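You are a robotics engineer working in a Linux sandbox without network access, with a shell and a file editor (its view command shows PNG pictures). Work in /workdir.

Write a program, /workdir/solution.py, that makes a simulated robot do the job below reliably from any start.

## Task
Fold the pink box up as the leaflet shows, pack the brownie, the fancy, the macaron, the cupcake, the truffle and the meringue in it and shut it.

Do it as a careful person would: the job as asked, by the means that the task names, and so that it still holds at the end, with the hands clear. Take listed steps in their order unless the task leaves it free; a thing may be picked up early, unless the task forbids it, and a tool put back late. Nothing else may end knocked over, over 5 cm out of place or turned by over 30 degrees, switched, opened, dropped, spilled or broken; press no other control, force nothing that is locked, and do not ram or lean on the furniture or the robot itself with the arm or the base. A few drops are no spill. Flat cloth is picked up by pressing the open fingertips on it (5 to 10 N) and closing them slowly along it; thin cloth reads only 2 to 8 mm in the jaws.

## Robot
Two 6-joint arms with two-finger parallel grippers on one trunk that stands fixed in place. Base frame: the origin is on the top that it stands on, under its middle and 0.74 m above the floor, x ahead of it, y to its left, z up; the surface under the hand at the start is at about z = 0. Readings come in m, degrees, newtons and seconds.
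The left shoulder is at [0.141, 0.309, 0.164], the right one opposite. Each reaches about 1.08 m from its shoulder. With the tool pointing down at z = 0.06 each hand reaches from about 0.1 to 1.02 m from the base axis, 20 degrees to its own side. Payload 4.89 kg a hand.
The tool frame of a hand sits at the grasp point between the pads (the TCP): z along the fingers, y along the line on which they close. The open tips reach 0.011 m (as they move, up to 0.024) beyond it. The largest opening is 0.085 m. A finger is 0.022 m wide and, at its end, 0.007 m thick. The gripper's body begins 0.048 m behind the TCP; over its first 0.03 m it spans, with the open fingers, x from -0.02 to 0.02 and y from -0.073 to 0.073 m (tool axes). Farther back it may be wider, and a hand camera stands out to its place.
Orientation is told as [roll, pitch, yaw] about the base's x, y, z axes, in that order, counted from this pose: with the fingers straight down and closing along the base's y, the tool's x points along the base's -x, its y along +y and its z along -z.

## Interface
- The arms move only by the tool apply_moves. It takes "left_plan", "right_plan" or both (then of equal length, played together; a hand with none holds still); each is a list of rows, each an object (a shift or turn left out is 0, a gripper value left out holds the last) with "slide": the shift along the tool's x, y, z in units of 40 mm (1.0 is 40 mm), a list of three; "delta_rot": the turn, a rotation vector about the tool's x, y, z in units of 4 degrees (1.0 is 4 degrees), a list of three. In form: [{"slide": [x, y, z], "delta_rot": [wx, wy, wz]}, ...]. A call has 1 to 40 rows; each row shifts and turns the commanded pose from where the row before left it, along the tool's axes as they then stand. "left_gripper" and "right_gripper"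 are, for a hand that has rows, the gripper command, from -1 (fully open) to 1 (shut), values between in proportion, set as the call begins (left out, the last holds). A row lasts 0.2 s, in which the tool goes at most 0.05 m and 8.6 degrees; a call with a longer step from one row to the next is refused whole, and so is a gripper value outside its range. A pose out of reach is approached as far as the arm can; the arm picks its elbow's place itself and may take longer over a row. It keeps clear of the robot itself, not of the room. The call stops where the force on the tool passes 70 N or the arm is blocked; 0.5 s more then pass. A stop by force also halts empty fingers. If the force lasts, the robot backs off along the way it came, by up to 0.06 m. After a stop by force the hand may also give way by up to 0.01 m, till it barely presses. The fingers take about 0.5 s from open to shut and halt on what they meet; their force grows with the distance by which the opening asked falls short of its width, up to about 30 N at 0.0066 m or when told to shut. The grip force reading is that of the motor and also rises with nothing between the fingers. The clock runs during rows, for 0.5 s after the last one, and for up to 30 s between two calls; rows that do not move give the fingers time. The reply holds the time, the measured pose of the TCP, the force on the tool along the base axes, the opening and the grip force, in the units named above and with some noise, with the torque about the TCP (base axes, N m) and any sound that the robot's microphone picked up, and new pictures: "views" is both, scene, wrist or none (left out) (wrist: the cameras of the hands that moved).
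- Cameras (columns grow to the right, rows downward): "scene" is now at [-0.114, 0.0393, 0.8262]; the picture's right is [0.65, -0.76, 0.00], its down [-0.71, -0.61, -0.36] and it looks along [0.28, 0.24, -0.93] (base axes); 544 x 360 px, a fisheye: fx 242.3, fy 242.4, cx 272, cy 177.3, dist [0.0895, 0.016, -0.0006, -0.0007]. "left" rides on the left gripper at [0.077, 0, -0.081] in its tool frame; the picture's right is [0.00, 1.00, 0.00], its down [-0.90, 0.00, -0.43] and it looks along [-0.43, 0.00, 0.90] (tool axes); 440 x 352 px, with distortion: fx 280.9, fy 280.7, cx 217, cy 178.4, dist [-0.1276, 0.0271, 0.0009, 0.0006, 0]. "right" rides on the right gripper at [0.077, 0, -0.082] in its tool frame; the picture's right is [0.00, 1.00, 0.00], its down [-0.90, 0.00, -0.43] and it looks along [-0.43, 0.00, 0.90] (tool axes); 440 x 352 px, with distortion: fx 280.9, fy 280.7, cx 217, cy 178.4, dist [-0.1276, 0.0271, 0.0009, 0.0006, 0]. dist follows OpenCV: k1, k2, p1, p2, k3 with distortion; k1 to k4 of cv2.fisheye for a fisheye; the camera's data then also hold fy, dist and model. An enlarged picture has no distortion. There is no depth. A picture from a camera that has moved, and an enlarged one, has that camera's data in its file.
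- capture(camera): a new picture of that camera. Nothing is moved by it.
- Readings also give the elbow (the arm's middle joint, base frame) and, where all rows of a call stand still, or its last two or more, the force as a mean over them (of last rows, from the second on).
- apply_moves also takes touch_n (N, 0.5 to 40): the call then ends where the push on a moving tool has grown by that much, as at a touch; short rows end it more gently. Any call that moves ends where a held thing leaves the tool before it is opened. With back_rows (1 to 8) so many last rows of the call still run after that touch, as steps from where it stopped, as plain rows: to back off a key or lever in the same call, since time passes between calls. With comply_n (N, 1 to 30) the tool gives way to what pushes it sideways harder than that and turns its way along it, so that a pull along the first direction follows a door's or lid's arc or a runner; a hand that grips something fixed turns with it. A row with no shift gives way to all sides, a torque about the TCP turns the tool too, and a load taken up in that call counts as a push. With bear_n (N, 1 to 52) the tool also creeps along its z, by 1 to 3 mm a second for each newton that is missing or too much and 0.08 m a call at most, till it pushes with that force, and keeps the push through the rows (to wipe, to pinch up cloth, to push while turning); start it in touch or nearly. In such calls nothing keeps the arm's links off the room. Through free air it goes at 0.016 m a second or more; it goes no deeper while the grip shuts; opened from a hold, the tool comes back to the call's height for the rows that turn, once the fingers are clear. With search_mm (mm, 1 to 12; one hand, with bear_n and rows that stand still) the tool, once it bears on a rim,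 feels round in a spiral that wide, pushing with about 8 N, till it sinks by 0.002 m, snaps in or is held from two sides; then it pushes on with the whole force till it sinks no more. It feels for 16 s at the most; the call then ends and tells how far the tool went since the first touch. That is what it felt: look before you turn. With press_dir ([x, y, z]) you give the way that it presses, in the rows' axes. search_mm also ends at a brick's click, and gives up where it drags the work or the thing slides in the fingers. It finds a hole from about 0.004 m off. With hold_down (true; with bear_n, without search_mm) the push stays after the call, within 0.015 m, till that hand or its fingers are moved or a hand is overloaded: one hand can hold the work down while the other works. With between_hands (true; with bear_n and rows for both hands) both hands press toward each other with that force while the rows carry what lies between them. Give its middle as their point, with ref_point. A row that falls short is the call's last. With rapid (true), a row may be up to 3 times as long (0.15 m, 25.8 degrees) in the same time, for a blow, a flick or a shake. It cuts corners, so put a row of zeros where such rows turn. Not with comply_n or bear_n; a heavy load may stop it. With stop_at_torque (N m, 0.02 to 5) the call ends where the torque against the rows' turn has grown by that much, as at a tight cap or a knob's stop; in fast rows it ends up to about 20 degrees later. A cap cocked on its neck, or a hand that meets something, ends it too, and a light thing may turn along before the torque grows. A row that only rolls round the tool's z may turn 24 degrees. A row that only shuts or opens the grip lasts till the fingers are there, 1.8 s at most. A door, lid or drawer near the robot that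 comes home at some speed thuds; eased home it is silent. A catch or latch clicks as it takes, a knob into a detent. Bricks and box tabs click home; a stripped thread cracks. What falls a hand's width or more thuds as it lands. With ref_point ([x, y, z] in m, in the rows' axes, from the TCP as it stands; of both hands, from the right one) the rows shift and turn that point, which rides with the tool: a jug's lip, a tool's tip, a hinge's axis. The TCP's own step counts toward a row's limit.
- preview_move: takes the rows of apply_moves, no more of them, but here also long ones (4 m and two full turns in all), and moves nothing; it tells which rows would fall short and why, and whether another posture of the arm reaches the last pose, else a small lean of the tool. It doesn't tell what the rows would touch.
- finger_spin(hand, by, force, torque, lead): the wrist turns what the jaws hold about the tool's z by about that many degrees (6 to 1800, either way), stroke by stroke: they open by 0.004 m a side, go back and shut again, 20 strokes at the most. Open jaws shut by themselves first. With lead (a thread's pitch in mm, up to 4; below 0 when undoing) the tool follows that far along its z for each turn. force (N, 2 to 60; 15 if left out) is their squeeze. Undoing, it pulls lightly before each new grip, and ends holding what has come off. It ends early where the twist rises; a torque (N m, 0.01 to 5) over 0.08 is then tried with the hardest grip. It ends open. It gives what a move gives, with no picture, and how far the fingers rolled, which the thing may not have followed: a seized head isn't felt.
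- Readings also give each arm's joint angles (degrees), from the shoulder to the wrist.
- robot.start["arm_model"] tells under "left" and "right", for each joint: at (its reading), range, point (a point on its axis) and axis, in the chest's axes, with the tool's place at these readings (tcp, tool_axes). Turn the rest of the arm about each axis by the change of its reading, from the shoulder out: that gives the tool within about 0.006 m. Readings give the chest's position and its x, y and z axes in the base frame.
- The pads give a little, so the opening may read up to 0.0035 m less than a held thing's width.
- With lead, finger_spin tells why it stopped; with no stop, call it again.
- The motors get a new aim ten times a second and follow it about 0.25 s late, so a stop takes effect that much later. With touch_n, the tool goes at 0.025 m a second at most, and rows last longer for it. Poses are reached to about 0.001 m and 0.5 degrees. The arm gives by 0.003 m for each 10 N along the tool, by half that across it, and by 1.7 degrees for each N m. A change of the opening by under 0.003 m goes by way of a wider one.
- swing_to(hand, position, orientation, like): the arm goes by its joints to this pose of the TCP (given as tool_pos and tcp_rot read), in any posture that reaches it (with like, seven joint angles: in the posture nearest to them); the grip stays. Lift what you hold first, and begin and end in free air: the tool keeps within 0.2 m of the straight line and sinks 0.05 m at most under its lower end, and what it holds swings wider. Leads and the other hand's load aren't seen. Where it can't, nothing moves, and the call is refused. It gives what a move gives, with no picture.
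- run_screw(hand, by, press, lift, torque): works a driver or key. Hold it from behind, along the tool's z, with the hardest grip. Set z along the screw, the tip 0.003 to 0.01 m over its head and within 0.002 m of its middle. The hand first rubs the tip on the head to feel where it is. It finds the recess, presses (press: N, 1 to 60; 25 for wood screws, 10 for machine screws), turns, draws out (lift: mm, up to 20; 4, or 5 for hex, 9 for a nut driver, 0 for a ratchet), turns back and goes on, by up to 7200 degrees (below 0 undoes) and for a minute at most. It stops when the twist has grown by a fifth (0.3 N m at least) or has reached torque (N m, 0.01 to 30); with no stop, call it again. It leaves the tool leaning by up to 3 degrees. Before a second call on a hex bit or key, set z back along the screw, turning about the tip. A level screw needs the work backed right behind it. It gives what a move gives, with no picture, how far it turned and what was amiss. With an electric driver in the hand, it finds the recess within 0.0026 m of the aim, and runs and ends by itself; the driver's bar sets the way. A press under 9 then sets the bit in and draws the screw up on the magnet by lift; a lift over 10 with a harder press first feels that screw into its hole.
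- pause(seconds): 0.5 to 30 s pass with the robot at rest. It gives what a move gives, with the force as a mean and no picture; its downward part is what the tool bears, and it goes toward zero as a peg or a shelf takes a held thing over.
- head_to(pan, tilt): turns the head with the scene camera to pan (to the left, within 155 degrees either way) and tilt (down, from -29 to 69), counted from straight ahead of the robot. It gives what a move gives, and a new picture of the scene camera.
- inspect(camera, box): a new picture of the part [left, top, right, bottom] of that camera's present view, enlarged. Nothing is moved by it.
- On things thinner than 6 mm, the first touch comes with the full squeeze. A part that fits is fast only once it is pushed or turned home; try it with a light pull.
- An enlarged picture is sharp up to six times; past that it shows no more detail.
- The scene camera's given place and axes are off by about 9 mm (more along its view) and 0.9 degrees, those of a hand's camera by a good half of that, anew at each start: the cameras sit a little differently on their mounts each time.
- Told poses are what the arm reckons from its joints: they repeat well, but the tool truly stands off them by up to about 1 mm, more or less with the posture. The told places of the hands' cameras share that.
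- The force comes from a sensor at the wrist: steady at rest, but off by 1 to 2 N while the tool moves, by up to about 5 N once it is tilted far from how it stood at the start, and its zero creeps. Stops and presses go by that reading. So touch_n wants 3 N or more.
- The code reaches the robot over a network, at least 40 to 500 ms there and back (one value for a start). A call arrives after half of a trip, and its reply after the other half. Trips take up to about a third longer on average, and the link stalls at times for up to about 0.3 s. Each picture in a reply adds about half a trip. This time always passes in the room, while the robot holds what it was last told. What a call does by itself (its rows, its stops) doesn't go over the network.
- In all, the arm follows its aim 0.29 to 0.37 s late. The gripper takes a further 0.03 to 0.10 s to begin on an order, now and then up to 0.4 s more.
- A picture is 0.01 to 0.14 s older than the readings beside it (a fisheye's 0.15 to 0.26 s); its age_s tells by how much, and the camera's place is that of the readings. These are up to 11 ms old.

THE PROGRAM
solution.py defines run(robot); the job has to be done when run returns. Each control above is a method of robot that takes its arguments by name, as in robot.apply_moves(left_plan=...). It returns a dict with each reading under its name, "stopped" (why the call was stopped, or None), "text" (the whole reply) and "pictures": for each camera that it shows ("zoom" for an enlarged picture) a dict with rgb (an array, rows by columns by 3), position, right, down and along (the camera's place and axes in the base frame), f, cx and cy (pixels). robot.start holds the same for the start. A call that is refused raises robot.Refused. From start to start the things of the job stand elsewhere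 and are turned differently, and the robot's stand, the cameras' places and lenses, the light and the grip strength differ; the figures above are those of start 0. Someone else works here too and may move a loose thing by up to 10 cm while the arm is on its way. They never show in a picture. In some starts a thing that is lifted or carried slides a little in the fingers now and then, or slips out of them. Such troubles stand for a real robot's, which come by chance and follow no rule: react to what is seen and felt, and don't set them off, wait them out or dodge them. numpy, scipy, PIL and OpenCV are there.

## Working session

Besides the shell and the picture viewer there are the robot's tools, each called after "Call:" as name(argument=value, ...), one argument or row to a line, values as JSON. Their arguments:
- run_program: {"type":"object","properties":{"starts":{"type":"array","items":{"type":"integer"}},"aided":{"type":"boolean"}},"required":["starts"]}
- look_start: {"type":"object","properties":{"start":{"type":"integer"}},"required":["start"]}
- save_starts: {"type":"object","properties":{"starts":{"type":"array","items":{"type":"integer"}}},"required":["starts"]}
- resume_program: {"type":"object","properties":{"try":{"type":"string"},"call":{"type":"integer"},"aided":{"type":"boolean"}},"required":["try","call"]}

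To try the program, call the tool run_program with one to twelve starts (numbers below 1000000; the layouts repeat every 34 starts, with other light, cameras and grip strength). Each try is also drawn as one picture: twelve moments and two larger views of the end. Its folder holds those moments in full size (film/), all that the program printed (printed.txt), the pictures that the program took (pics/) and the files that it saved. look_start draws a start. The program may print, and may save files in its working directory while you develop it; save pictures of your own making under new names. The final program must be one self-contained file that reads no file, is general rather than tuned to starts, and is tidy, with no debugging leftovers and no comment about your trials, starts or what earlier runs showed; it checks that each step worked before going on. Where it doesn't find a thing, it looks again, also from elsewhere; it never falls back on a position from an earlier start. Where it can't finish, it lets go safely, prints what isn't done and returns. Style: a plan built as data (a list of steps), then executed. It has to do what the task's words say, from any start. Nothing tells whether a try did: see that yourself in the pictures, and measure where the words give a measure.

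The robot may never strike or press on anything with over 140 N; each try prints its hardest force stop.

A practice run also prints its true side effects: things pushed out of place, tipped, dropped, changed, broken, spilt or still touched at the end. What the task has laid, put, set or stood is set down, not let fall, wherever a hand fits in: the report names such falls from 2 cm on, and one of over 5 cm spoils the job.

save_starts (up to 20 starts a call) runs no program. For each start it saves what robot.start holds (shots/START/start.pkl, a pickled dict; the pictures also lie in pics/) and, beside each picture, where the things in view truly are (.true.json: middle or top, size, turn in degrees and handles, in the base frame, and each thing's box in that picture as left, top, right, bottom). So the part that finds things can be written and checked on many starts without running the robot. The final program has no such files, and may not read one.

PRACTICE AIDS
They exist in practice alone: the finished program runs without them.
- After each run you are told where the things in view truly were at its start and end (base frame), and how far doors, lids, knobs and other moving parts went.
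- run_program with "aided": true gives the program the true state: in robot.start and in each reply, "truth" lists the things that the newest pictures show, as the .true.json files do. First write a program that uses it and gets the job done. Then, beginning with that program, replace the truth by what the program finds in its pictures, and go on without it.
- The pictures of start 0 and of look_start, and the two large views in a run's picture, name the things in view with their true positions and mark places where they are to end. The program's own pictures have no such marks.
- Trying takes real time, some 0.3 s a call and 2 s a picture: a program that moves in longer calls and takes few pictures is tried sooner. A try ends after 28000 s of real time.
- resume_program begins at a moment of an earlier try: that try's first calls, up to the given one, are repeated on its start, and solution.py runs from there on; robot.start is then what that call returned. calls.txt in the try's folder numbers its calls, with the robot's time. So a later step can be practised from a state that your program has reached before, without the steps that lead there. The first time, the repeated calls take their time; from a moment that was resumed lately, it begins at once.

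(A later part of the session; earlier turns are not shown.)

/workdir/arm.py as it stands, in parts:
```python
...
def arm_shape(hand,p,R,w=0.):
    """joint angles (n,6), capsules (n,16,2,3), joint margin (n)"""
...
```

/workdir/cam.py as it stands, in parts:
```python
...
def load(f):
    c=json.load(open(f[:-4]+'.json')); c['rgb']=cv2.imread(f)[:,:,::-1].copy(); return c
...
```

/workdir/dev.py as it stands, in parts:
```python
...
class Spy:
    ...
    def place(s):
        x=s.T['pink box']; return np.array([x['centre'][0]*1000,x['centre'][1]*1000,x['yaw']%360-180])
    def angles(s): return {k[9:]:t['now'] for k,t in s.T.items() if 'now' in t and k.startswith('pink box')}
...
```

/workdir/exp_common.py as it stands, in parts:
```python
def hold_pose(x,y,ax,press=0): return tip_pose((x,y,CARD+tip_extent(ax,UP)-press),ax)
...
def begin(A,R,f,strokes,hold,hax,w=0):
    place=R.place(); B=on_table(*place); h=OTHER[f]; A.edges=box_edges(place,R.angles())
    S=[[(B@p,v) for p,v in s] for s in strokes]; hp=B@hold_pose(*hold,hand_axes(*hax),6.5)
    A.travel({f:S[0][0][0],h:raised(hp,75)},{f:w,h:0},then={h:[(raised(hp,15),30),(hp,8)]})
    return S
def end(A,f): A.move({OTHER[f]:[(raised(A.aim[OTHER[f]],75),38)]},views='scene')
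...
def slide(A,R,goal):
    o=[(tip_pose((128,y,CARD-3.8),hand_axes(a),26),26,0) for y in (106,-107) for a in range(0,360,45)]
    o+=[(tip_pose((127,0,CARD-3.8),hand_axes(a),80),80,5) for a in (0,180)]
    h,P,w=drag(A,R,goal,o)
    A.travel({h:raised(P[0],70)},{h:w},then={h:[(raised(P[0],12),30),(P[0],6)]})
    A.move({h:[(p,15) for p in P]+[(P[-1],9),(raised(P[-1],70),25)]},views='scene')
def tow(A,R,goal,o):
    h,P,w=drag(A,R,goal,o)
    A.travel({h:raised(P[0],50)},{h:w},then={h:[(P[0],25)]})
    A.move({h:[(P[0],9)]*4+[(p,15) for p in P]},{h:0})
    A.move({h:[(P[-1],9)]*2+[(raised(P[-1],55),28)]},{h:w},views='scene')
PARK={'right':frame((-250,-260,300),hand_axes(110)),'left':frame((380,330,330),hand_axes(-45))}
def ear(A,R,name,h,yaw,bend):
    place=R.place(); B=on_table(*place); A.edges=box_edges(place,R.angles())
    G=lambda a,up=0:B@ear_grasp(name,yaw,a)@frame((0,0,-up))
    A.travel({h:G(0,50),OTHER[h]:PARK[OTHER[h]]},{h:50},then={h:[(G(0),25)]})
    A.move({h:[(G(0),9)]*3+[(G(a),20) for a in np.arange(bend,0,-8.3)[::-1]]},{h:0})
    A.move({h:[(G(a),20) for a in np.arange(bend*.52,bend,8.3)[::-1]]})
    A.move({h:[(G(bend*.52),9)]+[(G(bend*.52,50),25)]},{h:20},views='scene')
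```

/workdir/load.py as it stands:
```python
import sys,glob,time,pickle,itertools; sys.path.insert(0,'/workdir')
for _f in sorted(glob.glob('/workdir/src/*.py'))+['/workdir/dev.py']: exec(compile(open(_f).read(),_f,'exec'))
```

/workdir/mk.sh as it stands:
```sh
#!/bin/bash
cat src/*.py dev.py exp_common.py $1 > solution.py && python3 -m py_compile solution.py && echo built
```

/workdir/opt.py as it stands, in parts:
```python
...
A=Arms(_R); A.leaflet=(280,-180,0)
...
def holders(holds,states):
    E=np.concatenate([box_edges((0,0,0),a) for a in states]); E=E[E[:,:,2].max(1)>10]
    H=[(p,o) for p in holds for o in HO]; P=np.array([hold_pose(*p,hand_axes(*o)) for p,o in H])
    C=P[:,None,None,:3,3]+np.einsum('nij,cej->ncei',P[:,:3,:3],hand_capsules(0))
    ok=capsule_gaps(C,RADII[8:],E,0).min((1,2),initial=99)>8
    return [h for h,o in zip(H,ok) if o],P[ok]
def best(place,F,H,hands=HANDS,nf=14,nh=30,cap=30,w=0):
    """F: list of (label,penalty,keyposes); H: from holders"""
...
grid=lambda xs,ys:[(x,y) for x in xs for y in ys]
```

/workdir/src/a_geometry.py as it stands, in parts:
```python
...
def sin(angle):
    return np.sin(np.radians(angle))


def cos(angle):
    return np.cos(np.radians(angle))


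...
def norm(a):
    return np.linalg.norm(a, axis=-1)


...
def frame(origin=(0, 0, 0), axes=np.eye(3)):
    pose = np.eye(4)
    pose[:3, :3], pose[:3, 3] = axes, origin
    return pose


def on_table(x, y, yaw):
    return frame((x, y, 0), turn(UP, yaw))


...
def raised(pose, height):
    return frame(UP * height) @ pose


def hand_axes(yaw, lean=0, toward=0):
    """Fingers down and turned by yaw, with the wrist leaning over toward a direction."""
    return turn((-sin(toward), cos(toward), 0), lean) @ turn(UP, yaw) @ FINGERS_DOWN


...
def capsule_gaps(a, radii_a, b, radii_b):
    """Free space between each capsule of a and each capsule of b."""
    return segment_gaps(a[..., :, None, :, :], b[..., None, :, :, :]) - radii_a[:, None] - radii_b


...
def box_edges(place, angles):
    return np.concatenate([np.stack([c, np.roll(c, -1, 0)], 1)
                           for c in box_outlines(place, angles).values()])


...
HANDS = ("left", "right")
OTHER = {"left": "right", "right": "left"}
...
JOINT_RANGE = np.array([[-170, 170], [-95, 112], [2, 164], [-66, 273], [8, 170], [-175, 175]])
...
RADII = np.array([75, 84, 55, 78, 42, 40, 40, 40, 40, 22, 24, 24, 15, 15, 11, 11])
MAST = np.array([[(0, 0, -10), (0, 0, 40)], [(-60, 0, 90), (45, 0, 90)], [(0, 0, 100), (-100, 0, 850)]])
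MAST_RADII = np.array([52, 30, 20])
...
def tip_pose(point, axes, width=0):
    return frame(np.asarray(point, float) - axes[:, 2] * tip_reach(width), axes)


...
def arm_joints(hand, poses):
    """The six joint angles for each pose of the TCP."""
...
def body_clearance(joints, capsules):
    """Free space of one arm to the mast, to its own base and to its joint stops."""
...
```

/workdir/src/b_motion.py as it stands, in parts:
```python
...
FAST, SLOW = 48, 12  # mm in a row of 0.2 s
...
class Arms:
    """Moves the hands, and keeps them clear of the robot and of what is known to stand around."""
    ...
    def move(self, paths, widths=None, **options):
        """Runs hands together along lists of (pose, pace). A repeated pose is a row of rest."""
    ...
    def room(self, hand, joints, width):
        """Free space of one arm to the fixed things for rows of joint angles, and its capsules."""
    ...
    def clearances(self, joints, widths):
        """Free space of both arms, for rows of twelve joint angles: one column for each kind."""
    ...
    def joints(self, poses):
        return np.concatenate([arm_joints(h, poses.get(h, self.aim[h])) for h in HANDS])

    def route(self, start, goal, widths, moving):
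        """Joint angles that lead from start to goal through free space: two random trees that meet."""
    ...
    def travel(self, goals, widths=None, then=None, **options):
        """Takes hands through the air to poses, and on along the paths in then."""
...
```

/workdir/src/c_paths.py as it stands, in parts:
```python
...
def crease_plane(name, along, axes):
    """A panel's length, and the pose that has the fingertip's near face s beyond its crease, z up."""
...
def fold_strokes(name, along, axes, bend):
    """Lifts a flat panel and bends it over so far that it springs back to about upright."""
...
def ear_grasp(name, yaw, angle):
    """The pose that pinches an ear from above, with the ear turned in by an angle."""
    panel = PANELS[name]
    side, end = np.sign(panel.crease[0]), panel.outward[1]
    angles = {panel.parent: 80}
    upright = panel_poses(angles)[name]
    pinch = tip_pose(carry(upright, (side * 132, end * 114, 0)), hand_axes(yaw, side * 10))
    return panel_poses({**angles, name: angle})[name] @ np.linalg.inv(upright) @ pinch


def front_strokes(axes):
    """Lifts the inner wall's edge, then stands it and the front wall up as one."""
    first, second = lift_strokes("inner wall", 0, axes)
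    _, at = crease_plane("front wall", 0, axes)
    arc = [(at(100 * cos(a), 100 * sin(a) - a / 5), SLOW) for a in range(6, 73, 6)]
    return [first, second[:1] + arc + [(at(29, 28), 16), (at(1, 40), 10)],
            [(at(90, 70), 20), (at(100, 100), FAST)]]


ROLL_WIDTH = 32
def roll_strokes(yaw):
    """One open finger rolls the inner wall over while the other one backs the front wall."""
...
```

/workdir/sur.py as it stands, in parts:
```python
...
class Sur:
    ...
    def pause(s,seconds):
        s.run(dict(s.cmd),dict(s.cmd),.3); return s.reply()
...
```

```bash
cd /workdir && cat > e4.py <<'E'
def run(robot):
    R=Spy(robot); A=Arms(R); A.leaflet=(349,-258,-14); R.capture(camera='scene')
    B=on_table(*R.place()); f='left'; ax=hand_axes(0)
    def go(path,w=None,**k): A.move({f:[(B@p,v) for p,v in path]},None if w is None else {f:w},**k)
    _,at=crease_plane('left side',0,ax)
    R.pause(seconds=10)
    go([(at(-10,62),16)])
    go([(at(-30,36),16),(at(-40,22),10)])
    for z in (14,8,3,-2): go([(at(-45,z),6)])
    go([(at(-40,22),10),(at(-10,62),16),(at(0,85),FAST)],views='both')
E
./mk.sh e4.py
```

```text
built
```

Call:
resume_program(
  try="runs/021_start3",
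  call=7,
  aided=true,
)

```text
start 3: the program ran to its end; ended at 47 s after 9 calls; force stops 0; side effects: cake box is still touched; picture: runs/027_start3/film.png
truly, at the start (base frame, m): pink box middle [0.152, -0.25, 0.001], turned 178.0 degrees; brownie middle [0.348, 0.095, 0.011], turned -62.0 degrees; pink box inside top [0.152, -0.251, 0.002], turned 178.0 degrees; fancy middle [0.019, 0.157, 0.012], turned -146.0 degrees; macaron middle [0.381, 0.004, 0.012], turned 34.0 degrees; cupcake middle [0.42, 0.401, 0.018], turned -161.0 degrees; meringue middle [0.462, 0.159, 0.016], turned -152.0 degrees; leaflet middle [0.443, -0.281, 0.133], turned -104.0 degrees; plug middle [0.25, 0.34, 0.014], turned -168.0 degrees; pink box left front ear middle [0.283, -0.149, 0.001], turned to -0.0 degrees (shut 90.0, open 0.0); pink box left side middle [0.279, -0.255, 0.001], turned to 0.0 degrees (shut 90.0, open 0.0)
truly, at the end (base frame, m): pink box middle [0.077, -0.188, 0.001], turned -175.0 degrees; brownie middle [0.348, 0.095, 0.011], turned -62.0 degrees; pink box inside top [0.077, -0.189, 0.002], turned -175.0 degrees; fancy middle [0.019, 0.157, 0.012], turned -146.0 degrees; macaron middle [0.381, 0.004, 0.012], turned 34.0 degrees; cupcake middle [0.42, 0.401, 0.018], turned -161.0 degrees; truffle middle [0.148, 0.302, 0.013], turned -97.0 degrees; pink box right side middle [-0.05, -0.2, 0.001], turned to 0.1 degrees (shut 90.0, open 0.0); pink box left side middle [0.181, -0.178, 0.027], turned to 81.2 degrees (shut 90.0, open 0.0); pink box right front ear middle [-0.059, -0.093, 0.001], turned to 0.1 degrees (shut 90.0, open 0.0); pink box right back ear middle [-0.04, -0.304, 0.001], turned to 0.1 degrees (shut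 90.0, open 0.0); pink box front wall middle [0.067, -0.082, 0.001], turned to 0.0 degrees (shut 90.0, open 0.0); pink box left back ear middle [0.191, -0.283, 0.026], turned to -0.2 degrees (shut 90.0, open 0.0); pink box back wall middle [0.087, -0.293, 0.001], turned to 0.1 degrees (shut 90.0, open 0.0); pink box left front ear middle [0.171, -0.072, 0.027], turned to -0.2 degrees (shut 90.0, open 0.0); pink box wall top middle [0.064, -0.054, 0.001], turned to -0.0 degrees (shut 90.0, open 0.0)
truly, parts that move: pink box left front ear turns from 90 (shut) to 0 (open) degrees: -0 at the start, -0.2 to -0 on the way, -0.2 at the end; pink box left side turns from 90 (shut) to 0 (open) degrees: 0 at the start, 0 to 137.2 on the way, 81.2 at the end; pink box front wall turns from 90 (shut) to 0 (open) degrees: 0 at the start, 0 to 0 on the way, 0 at the end; pink box wall top turns from 90 (shut) to 0 (open) degrees: -0 at the start, -0 to -0 on the way, -0 at the end; pink box inner wall turns from 90 (shut) to 0 (open) degrees: -0 at the start, -0 to -0 on the way, -0 at the end; pink box left back ear turns from 90 (shut) to 0 (open) degrees: 0 at the start, -0.2 to 0 on the way, -0.2 at the end; pink box back wall turns from 90 (shut) to 0 (open) degrees: -0 at the start, -0 to 0.1 on the way, 0.1 at the end; pink box right front ear turns from 90 (shut) to 0 (open) degrees: 0 at the start, 0 to 0.1 on the way, 0.1 at the end
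38 L o0 F[2,-1,2] R o0 F[-3,-2,17] B[ 77. -188. 5.] t0 ls=137
39 L3 o0 F[0,-1,0] R o0 F[-3,-2,16] B[ 77. -188. 5.] t0 ls=81
41 L5 o0 F[-1,-1,0] R o0 F[-3,-2,17] B[ 77. -188. 5.] t0 ls=81
42 L2 o0 F[0,-1,0] R o0 F[-3,-2,17] B[ 77. -188. 5.] t0 ls=81
43 L1 o0 F[0,0,0] R o0 F[-3,-2,17] B[ 77. -188. 5.] t0 ls=81
44 L1 o0 F[-1,-1,-1] R o0 F[-3,-2,17] B[ 77. -188. 5.] t0 ls=81
45 L1 o0 F[-2,1,9] R o0 F[-3,-2,17] B[ 77. -188. 5.] t0 ls=81
47 L8 o0 F[0,-1,-1] R o0 F[-2,-2,17] B[ 77. -188. 5.] t0 ls=81
```

```bash
cd /workdir; cat > e4.py <<'E'
def run(robot):
    import time
    R=Spy(robot); A=Arms(R); A.leaflet=(349,-258,-14); R.capture(camera='scene')
    B=on_table(*R.place()); f='left'; ax=hand_axes(0)
    def go(path,w=None,**k): A.move({f:[(B@p,v) for p,v in path]},None if w is None else {f:w},**k)
    S=fold_strokes('left side',0,ax,141)[1][-7:]
    for t in (3,5,10,20):
        t0=time.time(); R.pause(seconds=t); print('real',time.time()-t0)
        go(S[::-1][1:])
        go(S[1:])
E
./mk.sh e4.py
```

```text
built
```

Call:
resume_program(
  try="runs/021_start3",
  call=7,
  aided=true,
)

```text
start 3: the program ran to its end; ended at 83 s after 13 calls; force stops 0; side effects: cake box is still touched; cake box left side is still touched; picture: runs/028_start3/film.png
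truly, at the start (base frame, m): pink box middle [0.152, -0.25, 0.001], turned 178.0 degrees; brownie middle [0.348, 0.095, 0.011], turned -62.0 degrees; pink box inside top [0.152, -0.251, 0.002], turned 178.0 degrees; fancy middle [0.019, 0.157, 0.012], turned -146.0 degrees; macaron middle [0.381, 0.004, 0.012], turned 34.0 degrees; cupcake middle [0.42, 0.401, 0.018], turned -161.0 degrees; meringue middle [0.462, 0.159, 0.016], turned -152.0 degrees; leaflet middle [0.443, -0.281, 0.133], turned -104.0 degrees; plug middle [0.25, 0.34, 0.014], turned -168.0 degrees; pink box left front ear middle [0.283, -0.149, 0.001], turned to -0.0 degrees (shut 90.0, open 0.0); pink box left side middle [0.279, -0.255, 0.001], turned to 0.0 degrees (shut 90.0, open 0.0)
truly, at the end (base frame, m): pink box middle [0.077, -0.188, 0.001], turned -175.0 degrees; brownie middle [0.348, 0.095, 0.011], turned -62.0 degrees; pink box inside top [0.077, -0.189, 0.002], turned -175.0 degrees; fancy middle [0.019, 0.157, 0.012], turned -146.0 degrees; pink box left side middle [0.157, -0.18, 0.018], turned to 140.3 degrees (shut 90.0, open 0.0); pink box right side middle [-0.05, -0.199, 0.001], turned to 0.1 degrees (shut 90.0, open 0.0); pink box left back ear middle [0.169, -0.284, 0.019], turned to -4.4 degrees (shut 90.0, open 0.0); pink box left front ear middle [0.149, -0.074, 0.019], turned to -4.4 degrees (shut 90.0, open 0.0); pink box right front ear middle [-0.059, -0.093, 0.001], turned to 0.1 degrees (shut 90.0, open 0.0); pink box right back ear middle [-0.04, -0.304, 0.001], turned to 0.1 degrees (shut 90.0, open 0.0); pink box front wall middle [0.067, -0.082, 0.001], turned to 0.0 degrees (shut 90.0, open 0.0); pink box back wall middle [0.086, -0.293, 0.001],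 turned to 0.1 degrees (shut 90.0, open 0.0); pink box wall top middle [0.064, -0.054, 0.001], turned to -0.0 degrees (shut 90.0, open 0.0); pink box inner wall middle [0.062, -0.026, 0.001], turned to -0.0 degrees (shut 90.0, open 0.0); pink box left lid wing middle [0.214, -0.387, 0.001], turned to 0.1 degrees (shut 90.0, open 0.0); pink box lid middle [0.096, -0.394, 0.001], turned to -0.1 degrees (shut 90.0, open 0.0)
truly, parts that move: pink box left front ear turns from 90 (shut) to 0 (open) degrees: -0 at the start, -6.2 to -0 on the way, -4.4 at the end; pink box left side turns from 90 (shut) to 0 (open) degrees: 0 at the start, 0 to 140.7 on the way, 140.3 at the end; pink box right side turns from 90 (shut) to 0 (open) degrees: 0.1 at the start, 0.1 to 0.1 on the way, 0.1 at the end; pink box left back ear turns from 90 (shut) to 0 (open) degrees: -0.1 at the start, -6.1 to -0.1 on the way, -4.4 at the end; pink box right front ear turns from 90 (shut) to 0 (open) degrees: 0.1 at the start, 0.1 to 0.1 on the way, 0.1 at the end; pink box right back ear turns from 90 (shut) to 0 (open) degrees: 0.1 at the start, 0.1 to 0.1 on the way, 0.1 at the end; pink box front wall turns from 90 (shut) to 0 (open) degrees: 0 at the start, 0 to 0 on the way, 0 at the end; pink box back wall turns from 90 (shut) to 0 (open) degrees: 0.1 at the start, 0.1 to 0.1 on the way, 0.1 at the end
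31 L o0 F[1,-1,2] R o0 F[-4,-3,16] B[ 76. -188. 5.] t0 ls=137
real 7.877582788467407
33 L6 o0 F[-1,-1,0] R o0 F[-4,-2,17] B[ 77. -188. 5.] t0 ls=79
34 L6 o0 F[3,1,2] R o0 F[-3,-3,17] B[ 77. -188. 5.] t0 ls=140 lbe=-3 lfe=-3
40 L o0 F[3,1,2] R o0 F[-3,-2,17] B[ 77. -188. 5.] t0 ls=141 lbe=-6 lfe=-6
real 9.345470190048218
42 L6 o0 F[0,-1,0] R o0 F[-3,-2,16] B[ 77. -188. 5.] t0 ls=83 lbe=-1 lfe=-1
44 L6 o0 F[4,-1,1] R o0 F[-3,-2,17] B[ 77. -188. 5.] t0 ls=140 lbe=-3 lfe=-3
55 L o0 F[3,-1,1] R o0 F[-3,-2,16] B[ 77. -188. 5.] t0 ls=140 lbe=-5 lfe=-5
real 19.243723154067993
57 L6 o0 F[-1,0,-1] R o0 F[-3,-2,16] B[ 77. -188. 5.] t0 ls=83 lbe=-1 lfe=-1
59 L6 o0 F[4,0,2] R o0 F[-3,-2,16] B[ 77. -188. 5.] t0 ls=140 lbe=-3 lfe=-3
79 L o0 F[3,0,1] R o0 F[-2,-2,17] B[ 77. -188. 5.] t0 ls=141 lbe=-6 lfe=-6
real 35.885459661483765
81 L6 o0 F[0,0,0] R o0 F[-2,-1,16] B[ 77. -188. 5.] t0 ls=84 lbe=-1 lfe=-1
83 L6 o0 F[3,1,2] R o0 F[-2,-2,16] B[ 77. -188. 5.] t0 ls=140 lbe=-4 lfe=-4
```

```bash
cd /workdir; python3 - <<'E'
import re
s=open('src/c_paths.py').read()
s=s.replace("angles = {panel.parent: 80}","angles = {panel.parent: 86}").replace("(side * 132, end * 114, 0)), hand_axes(yaw, side * 10))","(side * 135, end * 118, 0)), hand_axes(yaw, side * 4))")
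s=s.replace("""    arc = [(at(100 * cos(a), 100 * sin(a) - a / 5), SLOW) for a in range(6, 73, 6)]
    return [first, second[:1] + arc + [(at(29, 28), 16), (at(1, 40), 10)],
            [(at(90, 70), 20), (at(100, 100), FAST)]]""","""    arc = [(at(100 * cos(a), 100 * sin(a) - min(a / 6, 12)), SLOW) for a in range(6, 109, 6)]
    return [first, second[:1] + arc, [(at(10, 100), 20), (at(50, 125), FAST)]]""")
open('src/c_paths.py','w').write(s)
s=open('exp_common.py').read()
s=s[:s.index('def ear(')]+'''
def dwell(path,t): return path+[path[-1]]*int(t*5)
def op(A,R,f,strokes,hold,hax,t=3.5):
    S=begin(A,R,f,strokes,hold,hax); A.move({f:S[0]}); A.move({f:S[1]}); R.pause(seconds=t); A.move({f:S[2]})
    end(A,f)
def ear(A,R,name,h,yaw,bend,hold=None,hax=None,t=2.5):
    place=R.place(); B=on_table(*place); A.edges=box_edges(place,R.angles())
    G=lambda a,up=0:B@ear_grasp(name,yaw,a)@frame((0,0,-up))
    if hold: begin(A,R,h,[[(ear_grasp(name,yaw,0)@frame((0,0,-50)),9)]],hold,hax,40); A.move({h:[(G(0),25)]})
    else: A.travel({h:G(0,50),OTHER[h]:PARK[OTHER[h]]},{h:40},then={h:[(G(0),25)]})
    A.move({h:[(G(0),9)]*3+dwell([(G(a),20) for a in np.arange(bend,0,-8.3)[::-1]],t)},{h:0})
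    A.move({h:[(G(a),20) for a in np.arange(bend*.57,bend,8.3)[::-1]]})
    A.move({h:[(G(bend*.57),9)]+[(G(bend*.57,50),25)]},{h:20},views='scene')
    if hold: end(A,h)
'''
open('exp_common.py','w').write(s)
E
cat > tmp/chk.py <<'E'
import sys; sys.path.insert(0,'/workdir')
from opt import *
S2={'left side':84,'right side':84}
for place in ((75,-185,9),(75,-195,7)):
  for name,h,yaw in (('right front ear','right',90),('left front ear','left',270),('left back ear','left',270),('right back ear','left',270),('right back ear','right',90),('right back ear','right',270)):
    F=[(yaw,0,np.array([ear_grasp(name,yaw,a) for a in (0,35,70,105,138)]+[ear_grasp(name,yaw,0)@frame((0,0,-50))]))]
    H=holders(grid(range(-60,61,30),(-50,0,40)),[S2])
    print(place,name,best(place,F,H,[h],w=20))
E
python3 tmp/chk.py
```

```text
(75, -185, 9) right front ear (np.float64(10.8), np.float64(11.7), 'right', 90, (30, 0), (45, 15, 0))
(75, -185, 9) left front ear (np.float64(19.2), np.float64(21.0), 'left', 270, (-60, -50), (0, 30, 120))
(75, -185, 9) left back ear (np.float64(21.5), np.float64(23.3), 'left', 270, (-30, 40), (0, 30, 180))
(75, -185, 9) right back ear (np.float64(-55.3), np.float64(-52.6), 'left', 270, (60, 0), (150, 45, 150))
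(75, -185, 9) right back ear (-99,)
(75, -185, 9) right back ear (-99,)
(75, -195, 7) right front ear (np.float64(17.5), np.float64(18.4), 'right', 90, (30, 40), (45, 15, 0))
(75, -195, 7) left front ear (np.float64(19.2), np.float64(21.0), 'left', 270, (-60, -50), (0, 30, 120))
(75, -195, 7) left back ear (np.float64(18.3), np.float64(20.1), 'left', 270, (-30, 40), (0, 30, 180))
(75, -195, 7) right back ear (np.float64(-63.0), np.float64(-60.3), 'left', 270, (30, 0), (150, 45, 150))
(75, -195, 7) right back ear (-99,)
(75, -195, 7) right back ear (-99,)
```

```bash
cd /workdir && cat >> exp_common.py <<'E'
HO=[(y,l,t) for l in (0,15,30,45) for t in (range(0,360,30) if l else [0]) for y in (range(0,360,45) if l<40 else (t,t+180))]
def keys(strokes,n=6):
    P=np.array([p for s in strokes for p,_ in s]); c=P[:,:3,3]-P[:,:3,2]*150+P[:,:3,0]*60; pick=[0]
    while len(pick)<n: pick.append(np.min(norm(c[:,None]-c[pick]),1).argmax())
    return P[pick]
def begin(A,R,f,strokes,spots,states=(),w=0):
    place=R.place(); B=on_table(*place); h=OTHER[f]; A.edges=box_edges(place,R.angles())
    S=[[(B@p,v) for p,v in s] for s in strokes]
    E=np.concatenate([A.edges]+[box_edges(place,{**R.angles(),**a}) for a in states or ()]); E=E[E[:,:,2].max(1)>10]
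    O=[(p,o) for p in spots for o in HO]; P=B@np.array([hold_pose(*p,hand_axes(*o)) for p,o in O])
    J=arm_joints(h,P); g,C=A.room(h,J,0); g=np.minimum(g,2.5*capsule_gaps(C[:,8:],RADII[8:],E,0).min((1,2),initial=99)); ok=np.nonzero(g>0)[0]
    gf,CF=A.room(f,arm_joints(f,keys(S)),w)
    g=np.minimum(g[ok],capsule_gaps(C[ok,None,:14],RADII[:14],CF[:,:14],RADII[:14]).min((1,2,3)))
    sc=np.minimum(g,28)-np.array([O[i][1][1] for i in ok])*.06-np.abs(J[ok]-arm_joints(h,A.aim[h])).max(1)*.02; i=ok[sc.argmax()]
    print('hold',O[i],round(g[sc.argmax()]),round(gf.min())); hp=raised(P[i],-6)
    A.travel({f:S[0][0][0],h:raised(hp,75)},{f:w,h:0},then={h:[(raised(hp,15),30),(hp,8)]})
    return S
grid=lambda xs,ys:[(x,y) for x in xs for y in ys]
sw=lambda k:[{k:a} for a in (45,90)]
E
cat > e5.py <<'E'
def run(robot):
    R=Spy(robot); A=Arms(R); A.leaflet=(349,-258,-14); R.capture(camera='scene'); H=hand_axes
    TW=[(tip_pose((101,0,30),H(a)),46,0) for a in (90,270)]; R.quiet=True
    for i in range(2): slide(A,R,np.array([75,-195,7]))
    R.quiet=False
    op(A,R,'left',fold_strokes('left side',0,H(0),146),[(-70,0),(-50,0)],sw('left side'))
    op(A,R,'right',fold_strokes('right side',20,H(0),146),[(60,10),(40,10)],sw('right side'))
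    G=grid((-60,-30,0,30,60),(-50,0,40))
    ear(A,R,'right front ear','right',90,138,G)
    ear(A,R,'left front ear','left',270,138,G)
    ear(A,R,'left back ear','left',270,138,G)
    tow(A,R,np.array([108,-222,-27]),TW)
    ear(A,R,'right back ear','left',270,145)
    tow(A,R,np.array([108,-210,-20]),TW)
    f='left'; st=roll_strokes(0); S=begin(A,R,f,front_strokes(H(270))+st,grid((-20,0,20),(-50,-20)))
    A.move({f:S[0]}); A.move({f:S[1][:13]})
    for k in (13,15,17): A.move({f:S[1][k:k+2]})
    A.move({f:S[2]}); A.move({f:S[3][:2]},{f:ROLL_WIDTH})
E
./mk.sh e5.py
```

```text
built
```

Call:
run_program(
  starts=[3],
  aided=true,
)

```text
start 3: the program crashed; ended at 57 s after 18 calls; force stops 0; side effects: none; picture: runs/029_start3/film.png
truly, at the start (base frame, m): pink box middle [0.152, -0.25, 0.001], turned 178.0 degrees; brownie middle [0.348, 0.095, 0.011], turned -62.0 degrees; pink box inside top [0.152, -0.251, 0.002], turned 178.0 degrees; fancy middle [0.019, 0.157, 0.012], turned -146.0 degrees; macaron middle [0.381, 0.004, 0.012], turned 34.0 degrees; cupcake middle [0.42, 0.401, 0.018], turned -161.0 degrees; meringue middle [0.462, 0.159, 0.016], turned -152.0 degrees; leaflet middle [0.443, -0.281, 0.133], turned -104.0 degrees; plug middle [0.25, 0.34, 0.014], turned -168.0 degrees; pink box left front ear middle [0.283, -0.149, 0.001], turned to -0.0 degrees (shut 90.0, open 0.0); pink box left side middle [0.279, -0.255, 0.001], turned to 0.0 degrees (shut 90.0, open 0.0)
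truly, at the end (base frame, m): pink box middle [0.079, -0.199, 0.001], turned -173.0 degrees; brownie middle [0.348, 0.095, 0.011], turned -62.0 degrees; pink box inside top [0.079, -0.2, 0.002], turned -173.0 degrees; fancy middle [0.019, 0.157, 0.012], turned -146.0 degrees; macaron middle [0.381, 0.004, 0.012], turned 34.0 degrees; cupcake middle [0.42, 0.401, 0.018], turned -161.0 degrees; truffle middle [0.148, 0.302, 0.013], turned -97.0 degrees; meringue middle [0.462, 0.159, 0.016], turned -152.0 degrees; pink box right front ear middle [-0.039, -0.106, 0.026], turned to -0.4 degrees (shut 90.0, open 0.0); pink box left side middle [0.184, -0.185, 0.027], turned to 80.8 degrees (shut 90.0, open 0.0); pink box left front ear middle [0.17, -0.08, 0.026], turned to -0.5 degrees (shut 90.0, open 0.0); pink box right side middle [-0.025, -0.212, 0.027], turned to 80.9 degrees (shut 90.0, open 0.0); pink box front wall middle [0.066, -0.094, 0.001], turned to 0.0 degrees (shut 90.0, open 0.0); pink box wall top middle [0.062, -0.066, 0.001], turned to -0.0 degrees (shut 90.0, open 0.0); pink box inner wall middle [0.059, -0.038, 0.001], turned to -0.0 degrees (shut 90.0, open 0.0); pink box left back ear middle [0.197, -0.289, 0.026], turned to -0.5 degrees (shut 90.0, open 0.0)
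truly, parts that move: pink box left front ear turns from 90 (shut) to 0 (open) degrees: -0 at the start, -8.2 to -0 on the way, -0.5 at the end; pink box left side turns from 90 (shut) to 0 (open) degrees: 0 at the start, 0 to 141.7 on the way, 80.8 at the end; pink box front wall turns from 90 (shut) to 0 (open) degrees: 0 at the start, 0 to 0 on the way, 0 at the end; pink box wall top turns from 90 (shut) to 0 (open) degrees: -0 at the start, -0 to -0 on the way, -0 at the end; pink box inner wall turns from 90 (shut) to 0 (open) degrees: -0 at the start, -0 to -0 on the way, -0 at the end; pink box left back ear turns from 90 (shut) to 0 (open) degrees: -0 at the start, -0.5 to -0 on the way, -0.5 at the end; pink box back wall turns from 90 (shut) to 0 (open) degrees: -0 at the start, -0.1 to 0.1 on the way, -0 at the end; pink box right front ear turns from 90 (shut) to 0 (open) degrees: 0 at the start, -8 to 0 on the way, -0.4 at the end
drag right 19 [ 283.6 -148.5   21.8]
drag right 20 [199.  -86.2  21.8]
hold ((-70, 0), (0, 30, 150)) 28 85
17 L20 o0 F[0,-1,0] R20 o0 F[1,-4,15] B[ 78. -199. 8.] t0
23 L24 o0 F[0,-1,0] R o0 F[-4,-2,14] B[ 77. -198. 8.] t0 ls=15
27 L17 o0 F[5,-1,4] R o0 F[-4,-2,14] B[ 77. -198. 8.] t0 ls=140 lfe=-4
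31 L o0 F[5,-2,2] R o0 F[-4,-2,14] B[ 77. -198. 8.] t0 ls=142 lfe=-8
33 L4 o0 F[0,-1,-1] R o0 F[-4,-2,14] B[ 77. -198. 8.] t0 ls=81
34 L o0 F[0,-1,0] R2 o0 F[0,0,0] B[ 77. -198. 8.] t0 ls=81
hold ((60, 10), (45, 0, 0)) 31 16
37 L10 o0 F[-1,3,13] R10 o0 F[0,0,0] B[ 77. -198. 8.] t0 ls=81
42 L o0 F[4,0,12] R24 o0 F[0,0,1] B[ 80. -199. 7.] t0 ls=81 rs=14
47 L o0 F[3,0,12] R17 o0 F[-2,1,5] B[ 80. -199. 7.] t0 rs=141 ls=81 rfe=-5 rbe=-30
51 L o0 F[3,-1,12] R o0 F[-1,1,4] B[ 80. -199. 7.] t0 rs=142 ls=81 rfe=-8 rbe=-31
52 L o0 F[3,0,12] R4 o0 F[0,0,0] B[ 80. -199. 7.] t0 ls=81 rs=81
54 L2 o0 F[0,0,-1] R o0 F[0,0,0] B[ 79. -199. 7.] t0 rs=81
hold ((30, 40), (45, 15, 330)) 34 26
  !! ['right hand out of reach, approached as far as the arm can: row 9 (row 9: the arm would meet the other arm; short by 0.008 m and 7.0 degrees)']
57 L15 o0 F[1,-1,-1] R15 o40 F[0,-1,0] B[ 79. -199. 7.] t0 rs=81
Traceback (most recent call last):
  File "solution.py", line 557, in run
    ear(A,R,'right front ear','right',90,138,G)
    ~~~^^^^^^^^^^^^^^^^^^^^^^^^^^^^^^^^^^^^^^^^
  File "solution.py", line 524, in ear
    if hold: begin(A,R,h,[[(ear_grasp(name,yaw,0)@frame((0,0,-50)),9)]],hold,hax,40); A.move({h:[(G(0),25)]})
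             ~~~~~^^^^^^^^^^^^^^^^^^^^^^^^^^^^^^^^^^^^^^^^^^^^^^^^^^^^^^^^^^^^^^^^^^
  File "solution.py", line 545, in begin
    A.travel({f:S[0][0][0],h:raised(hp,75)},{f:w,h:0},then={h:[(raised(hp,15),30),(hp,8)]})
    ~~~~~~~~^^^^^^^^^^^^^^^^^^^^^^^^^^^^^^^^^^^^^^^^^^^^^^^^^^^^^^^^^^^^^^^^^^^^^^^^^^^^^^^
  File "solution.py", line 382, in travel
    return self.move(paths, widths, **options)
           ~~~~~~~~~^^^^^^^^^^^^^^^^^^^^^^^^^^
  File "solution.py", line 300, in move
    raise Trouble(f"a move was cut short: {self.reply['stopped'] or 'out of reach'}")
<run_path>.Trouble: a move was cut short: out of reach
```

```bash
cd /workdir && cat > tmp/chk.py <<'E'
import sys; sys.path.insert(0,'/workdir')
from opt import *
import arm
A.leaflet=(349,-258,-14)
B=on_table(79,-199,7); S2={'left side':81,'right side':81}; A.edges=box_edges((79,-199,7),S2)
A.aim={'right':on_table(77,-198,8)@fold_strokes('right side',20,hand_axes(0),146)[-1][-1][0],'left':raised(B@hold_pose(60,10,hand_axes(45)),69)}
goal={'right':B@ear_grasp('right front ear',90,0)@frame((0,0,-50)),'left':raised(B@hold_pose(30,40,hand_axes(45,15,330)),69)}
W={'left':0,'right':40}; s,g=A.joints({}),A.joints(goal); print(s,g,A.clearances([s,g],W))
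way=A.route(s,g,W,goal); print(np.array(way))
line=np.concatenate([np.linspace(a,b,12) for a,b in zip(way,way[1:])])
G=capsule_gaps(arm_shape('left',line[:,:6],0)[1],RADII,arm_shape('right',line[:,6:],40)[1],RADII)
for q in G: print(round(q.min()),np.unravel_index(q.argmin(),q.shape),end='; ')
E
python3 tmp/chk.py | sed 's/np.int64//g'; tail -3 runs/029_start3/calls.txt
```

```text
[ 69.9  23.  100.8 123.8  90.  121.9  80.1 -36.8 149.8 113.   90.   72.1] [ 67.3  22.9  98.8 110.9  79.6 118.3  87.5 -13.9 139.4 126.2  93.9  -9.6] [[91.1 18.6 42.6 48.9 34.5 32.1 51.1]
 [99.2 19.7 68.6 26.3 32.4 36.5  7.7]]
[[ 69.9  23.  100.8 123.8  90.  121.9  80.1 -36.8 149.8 113.   90.   72.1]
 [ 67.3  22.9  98.8 110.9  79.6 118.3  87.5 -13.9 139.4 126.2  93.9  -9.6]]
51 ((11), (10)); 49 ((6), (5)); 41 ((6), (5)); 34 ((6), (5)); 28 ((6), (5)); 22 ((6), (5)); 17 ((6), (5)); 13 ((6), (5)); 10 ((6), (5)); 9 ((7), (5)); 8 ((7), (5)); 8 ((6), (5)); 16 52.3 s apply_moves
17 53.5 s apply_moves
18 56.7 s apply_moves
```

```bash
cd /workdir && cat > e6.py <<'E'
def allgaps(J,w=0):
    CL,CR=arm_shape('left',J[:,:6],w)[1],arm_shape('right',J[:,6:],w)[1]
    G=capsule_gaps(CL,RADII,CR,RADII); G[:,8:,8:]=999
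    return np.stack([G.min((1,2)),body_clearance(J[:,:6],CL),body_clearance(J[:,6:],CR)],1)
def run(robot):
    import pickle,time
    R=Spy(robot); A=Arms(R); A.leaflet=(349,-258,-14); rng=np.random.default_rng(1)
    A.travel({'left':frame((230,10,170),hand_axes(-20)),'right':frame((60,-190,170),hand_axes(30))},{'left':0,'right':0})
    s=A.joints({}); print(allgaps(s[None])); out=[]; t0=time.time()
    while len(out)<500 and time.time()-t0<330:
        g=A.joints({h:frame(rng.uniform((-60,-330,20),(250,-40,130)),hand_axes(rng.uniform(0,360),rng.uniform(0,40),rng.uniform(0,360))) for h in HANDS})
        jr=np.tile(JOINT_RANGE,(2,1))
        if (g<jr[:,0]+15).any() or (g>jr[:,1]-15).any(): continue
        if allgaps(g[None]).min()>-10: continue
        L=np.linspace(s,g,200); G=allgaps(L).min(1); a=(G<32).argmax(); b=(G<-25).argmax() if G.min()<-25 else G.argmin()
        if a<3: continue
        J=np.concatenate([np.linspace(s,L[a],9)[:-1],np.linspace(L[a],L[b],24)]); k={}
        for h,part in zip(HANDS,np.split(J,2,1)):
            ps=arm_shape(h,part,0)[0]
            k[h+'_plan']=[{"slide":(st[:3,3]/40).tolist(),"delta_rot":(Rotation.from_matrix(st[:3,:3]).as_rotvec(degrees=True)/4).tolist()} for st in np.linalg.inv(ps[:-1])@ps[1:]]
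        try: t=robot.preview_move(**k)['text']
        except Exception as e: t='EXC '+str(e)
        out.append((J,t))
        if len(out)<3: print(t[:600])
    pickle.dump(out,open('prev.pkl','wb')); print(len(out))
E
./mk.sh e6.py
```

```text
built
```

Call:
run_program(
  starts=[3],
  aided=true,
)

```text
start 3: the program ran to its end; ended at 69 s after 501 calls; force stops 0; side effects: none; picture: runs/030_start3/film.png
truly, at the start (base frame, m): pink box middle [0.152, -0.25, 0.001], turned 178.0 degrees; brownie middle [0.348, 0.095, 0.011], turned -62.0 degrees; pink box inside top [0.152, -0.251, 0.002], turned 178.0 degrees; fancy middle [0.019, 0.157, 0.012], turned -146.0 degrees; macaron middle [0.381, 0.004, 0.012], turned 34.0 degrees; cupcake middle [0.42, 0.401, 0.018], turned -161.0 degrees; meringue middle [0.462, 0.159, 0.016], turned -152.0 degrees; leaflet middle [0.443, -0.281, 0.133], turned -104.0 degrees; plug middle [0.25, 0.34, 0.014], turned -168.0 degrees; pink box left front ear middle [0.283, -0.149, 0.001], turned to -0.0 degrees (shut 90.0, open 0.0); pink box left side middle [0.279, -0.255, 0.001], turned to 0.0 degrees (shut 90.0, open 0.0)
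truly, at the end (base frame, m): pink box middle [0.152, -0.25, 0.001], turned 178.0 degrees; brownie middle [0.348, 0.095, 0.011], turned -62.0 degrees; pink box inside top [0.152, -0.251, 0.002], turned 178.0 degrees; fancy middle [0.019, 0.157, 0.012], turned -146.0 degrees; macaron middle [0.381, 0.004, 0.012], turned 34.0 degrees; cupcake middle [0.42, 0.401, 0.018], turned -161.0 degrees; truffle middle [0.148, 0.302, 0.013], turned -97.0 degrees; meringue middle [0.462, 0.159, 0.016], turned -152.0 degrees; pink box right front ear middle [0.03, -0.138, 0.001], turned to -0.0 degrees (shut 90.0, open 0.0); pink box right side middle [0.025, -0.244, 0.001], turned to 0.0 degrees (shut 90.0, open 0.0); pink box front wall middle [0.156, -0.144, 0.001], turned to -0.0 degrees (shut 90.0, open 0.0); pink box inner wall middle [0.159, -0.088, 0.001], turned to -0.0 degrees (shut 90.0, open 0.0); pink box wall top middle [0.158, -0.116, 0.001], turned to -0.0 degrees (shut 90.0, open 0.0); pink box right back ear middle [0.021, -0.349, 0.001], turned to 0.0 degrees (shut 90.0, open 0.0); pink box left front ear middle [0.283, -0.149, 0.001], turned to -0.0 degrees (shut 90.0, open 0.0); pink box back wall middle [0.147, -0.355, 0.001], turned to -0.0 degrees (shut 90.0, open 0.0)
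truly, parts that move: pink box left front ear turns from 90 (shut) to 0 (open) degrees: -0 at the start, -0 to -0 on the way, -0 at the end; pink box left side turns from 90 (shut) to 0 (open) degrees: 0 at the start, 0 to 0 on the way, 0 at the end; pink box right front ear turns from 90 (shut) to 0 (open) degrees: -0 at the start, -0 to -0 on the way, -0 at the end; pink box right side turns from 90 (shut) to 0 (open) degrees: 0 at the start, 0 to 0 on the way, 0 at the end; pink box front wall turns from 90 (shut) to 0 (open) degrees: -0 at the start, -0 to -0 on the way, -0 at the end; pink box inner wall turns from 90 (shut) to 0 (open) degrees: -0 at the start, -0 to -0 on the way, -0 at the end; pink box wall top turns from 90 (shut) to 0 (open) degrees: -0 at the start, -0 to -0 on the way, -0 at the end; pink box back wall turns from 90 (shut) to 0 (open) degrees: -0 at the start, -0 to -0 on the way, -0 at the end
3 L13 o0 F[-1,-1,0] R13 o0 F[1,0,0] B[ 152. -250. -2.] t0
[[171.1  91.1  45. ]]
left hand would fall short: row 23, 24, 25, 26, 27, 28, 29, 30, 31 (row 23: the arm would meet the other arm; short by 0.004 m and 1.0 degrees; no clear posture reaches the last pose from here; it does with the tool turned by [-2.0, 27.0, -13.0] degrees about the base axes)
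every row is in reach
500
```

```bash
cd /workdir; cat > tmp/fitp.py <<'E'
import sys; sys.path.insert(0,'/workdir')
from load import *; import re,collections
D=pickle.load(open(glob.glob('runs/030_start3/**/prev.pkl',recursive=True)[0],'rb'))
tab=collections.defaultdict(list)
for J,t in D:
    m=sorted((int(a),b) for a,b in re.findall(r'\(row (\d+): ([^;]*);',t))
    r,why=m[0] if m else (31,'ok')
    j=(J[r]+J[r-1])/2 if m else J[r]
    CL,CR=arm_shape('left',j[:6],0)[1][0],arm_shape('right',j[6:],0)[1][0]
    G=capsule_gaps(CL,RADII,CR,RADII); G[8:,8:]=999
    c=[(G.min(),'arm',tuple(sorted(map(int,np.unravel_index(G.argmin(),G.shape)))))]
    for C in (CL,CR):
        o=capsule_gaps(C[5:],RADII[5:],C[:5],RADII[:5]); o[:3,4]=999; i=np.unravel_index(o.argmin(),o.shape); c.append((o.min(),'own',(int(i[0]+5),int(i[1]))))
        o=capsule_gaps(C[2:],RADII[2:],MAST,MAST_RADII); i=np.unravel_index(o.argmin(),o.shape); c.append((o.min(),'mast',(int(i[0]+2),int(i[1]))))
    g=c[0] if 'other arm' in why else min(c)
    tab[(why,g[1],g[2])].append(round(g[0]))
for k in sorted(tab): v=tab[k]; print(k,len(v),np.percentile(v,[0,25,50,75,100]))
E
python3 tmp/fitp.py
```

```text
('ok', 'arm', (1, 13)) 2 [-26. -26. -26. -26. -26.]
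('ok', 'arm', (4, 6)) 6 [-28.  -27.5 -26.  -25.2 -16. ]
('ok', 'arm', (4, 7)) 9 [-27. -26. -26. -26. -25.]
('ok', 'arm', (5, 6)) 41 [-29. -26. -26. -25. -12.]
('ok', 'arm', (5, 7)) 20 [-28.  -26.2 -26.  -25.  -19. ]
('ok', 'arm', (5, 8)) 2 [-26.  -25.8 -25.5 -25.2 -25. ]
('ok', 'arm', (5, 10)) 1 [-20. -20. -20. -20. -20.]
('ok', 'arm', (6, 6)) 124 [-28. -26. -26. -25. -23.]
('ok', 'arm', (6, 7)) 111 [-28. -26. -26. -25. -18.]
('ok', 'arm', (6, 8)) 3 [-26.  -25.5 -25.  -25.  -25. ]
('ok', 'arm', (6, 10)) 1 [-26. -26. -26. -26. -26.]
('ok', 'arm', (6, 11)) 1 [-25. -25. -25. -25. -25.]
('ok', 'arm', (6, 13)) 1 [-15. -15. -15. -15. -15.]
('ok', 'arm', (7, 7)) 4 [-26.  -25.2 -25.  -25.  -25. ]
('ok', 'arm', (7, 8)) 24 [-27.  -26.  -25.5 -25.  -25. ]
('ok', 'arm', (7, 10)) 5 [-26. -26. -25. -25. -20.]
('ok', 'arm', (7, 11)) 19 [-27. -26. -25. -25. -13.]
('ok', 'arm', (7, 13)) 1 [-14. -14. -14. -14. -14.]
('ok', 'mast', (6, 2)) 16 [-26.  -26.  -25.5 -25.  -17. ]
('ok', 'mast', (7, 2)) 4 [-26.  -25.2 -25.  -25.  -25. ]
('ok', 'mast', (10, 1)) 1 [-21. -21. -21. -21. -21.]
('ok', 'mast', (10, 2)) 1 [-26. -26. -26. -26. -26.]
('ok', 'mast', (11, 1)) 1 [-26. -26. -26. -26. -26.]
('ok', 'mast', (11, 2)) 5 [-26. -26. -26. -26. -12.]
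('ok', 'mast', (12, 1)) 2 [-25.  -22.2 -19.5 -16.8 -14. ]
('ok', 'mast', (12, 2)) 1 [-21. -21. -21. -21. -21.]
('ok', 'mast', (13, 1)) 1 [-26. -26. -26. -26. -26.]
('ok', 'own', (12, 1)) 1 [-25. -25. -25. -25. -25.]
('ok', 'own', (13, 1)) 1 [-25. -25. -25. -25. -25.]
('the arm would meet the other arm', 'arm', (0, 11)) 1 [-21. -21. -21. -21. -21.]
('the arm would meet the other arm', 'arm', (1, 10)) 1 [-15. -15. -15. -15. -15.]
('the arm would meet the other arm', 'arm', (1, 11)) 1 [-9. -9. -9. -9. -9.]
('the arm would meet the other arm', 'arm', (4, 6)) 1 [17. 17. 17. 17. 17.]
('the arm would meet the other arm', 'arm', (4, 8)) 1 [20. 20. 20. 20. 20.]
('the arm would meet the other arm', 'arm', (5, 6)) 6 [ 4.   4.2  7.  11.2 17. ]
('the arm would meet the other arm', 'arm', (5, 7)) 1 [15. 15. 15. 15. 15.]
('the arm would meet the other arm', 'arm', (5, 8)) 1 [13. 13. 13. 13. 13.]
('the arm would meet the other arm', 'arm', (5, 11)) 1 [14. 14. 14. 14. 14.]
('the arm would meet the other arm', 'arm', (6, 6)) 12 [-17. -11. -10.  -8.  -2.]
('the arm would meet the other arm', 'arm', (6, 7)) 14 [-15.   -6.8  -2.    4.   16. ]
('the arm would meet the other arm', 'arm', (6, 8)) 1 [4. 4. 4. 4. 4.]
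('the arm would meet the other arm', 'arm', (6, 10)) 1 [7. 7. 7. 7. 7.]
('the arm would meet the other arm', 'arm', (7, 8)) 4 [-19.  -10.   -7.   -5.2   0. ]
('the arm would meet the other arm', 'arm', (7, 10)) 4 [-14.  -13.2 -13.  -10.   -1. ]
('the arm would meet the other arm', 'arm', (7, 11)) 6 [-12.  -11.8  -4.5   2.8   7. ]
('the arm would meet the other arm', 'arm', (7, 13)) 1 [-19. -19. -19. -19. -19.]
("the arm would meet the robot's body", 'arm', (1, 13)) 1 [-9. -9. -9. -9. -9.]
("the arm would meet the robot's body", 'mast', (6, 2)) 12 [-24.  -23.2 -21.5 -16.2  -3. ]
("the arm would meet the robot's body", 'mast', (7, 2)) 1 [-24. -24. -24. -24. -24.]
("the arm would meet the robot's body", 'mast', (8, 2)) 1 [-18. -18. -18. -18. -18.]
("the arm would meet the robot's body", 'mast', (10, 2)) 2 [-9.  -8.2 -7.5 -6.8 -6. ]
("the arm would meet the robot's body", 'mast', (11, 2)) 7 [-24.  -21.  -20.  -14.5 -11. ]
("the arm would meet the robot's body", 'mast', (12, 2)) 3 [-10.  -9.  -8.  -6.  -4.]
("the arm would meet the robot's body", 'mast', (13, 1)) 1 [-6. -6. -6. -6. -6.]
("the arm would meet the robot's body", 'mast', (13, 2)) 1 [-8. -8. -8. -8. -8.]
("the arm would meet the robot's body", 'own', (11, 1)) 1 [-8. -8. -8. -8. -8.]
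("the arm would meet the robot's body", 'own', (12, 1)) 2 [-7.  -4.2 -1.5  1.2  4. ]
("the arm would meet the robot's body", 'own', (13, 1)) 2 [-4.  -3.5 -3.  -2.5 -2. ]
```

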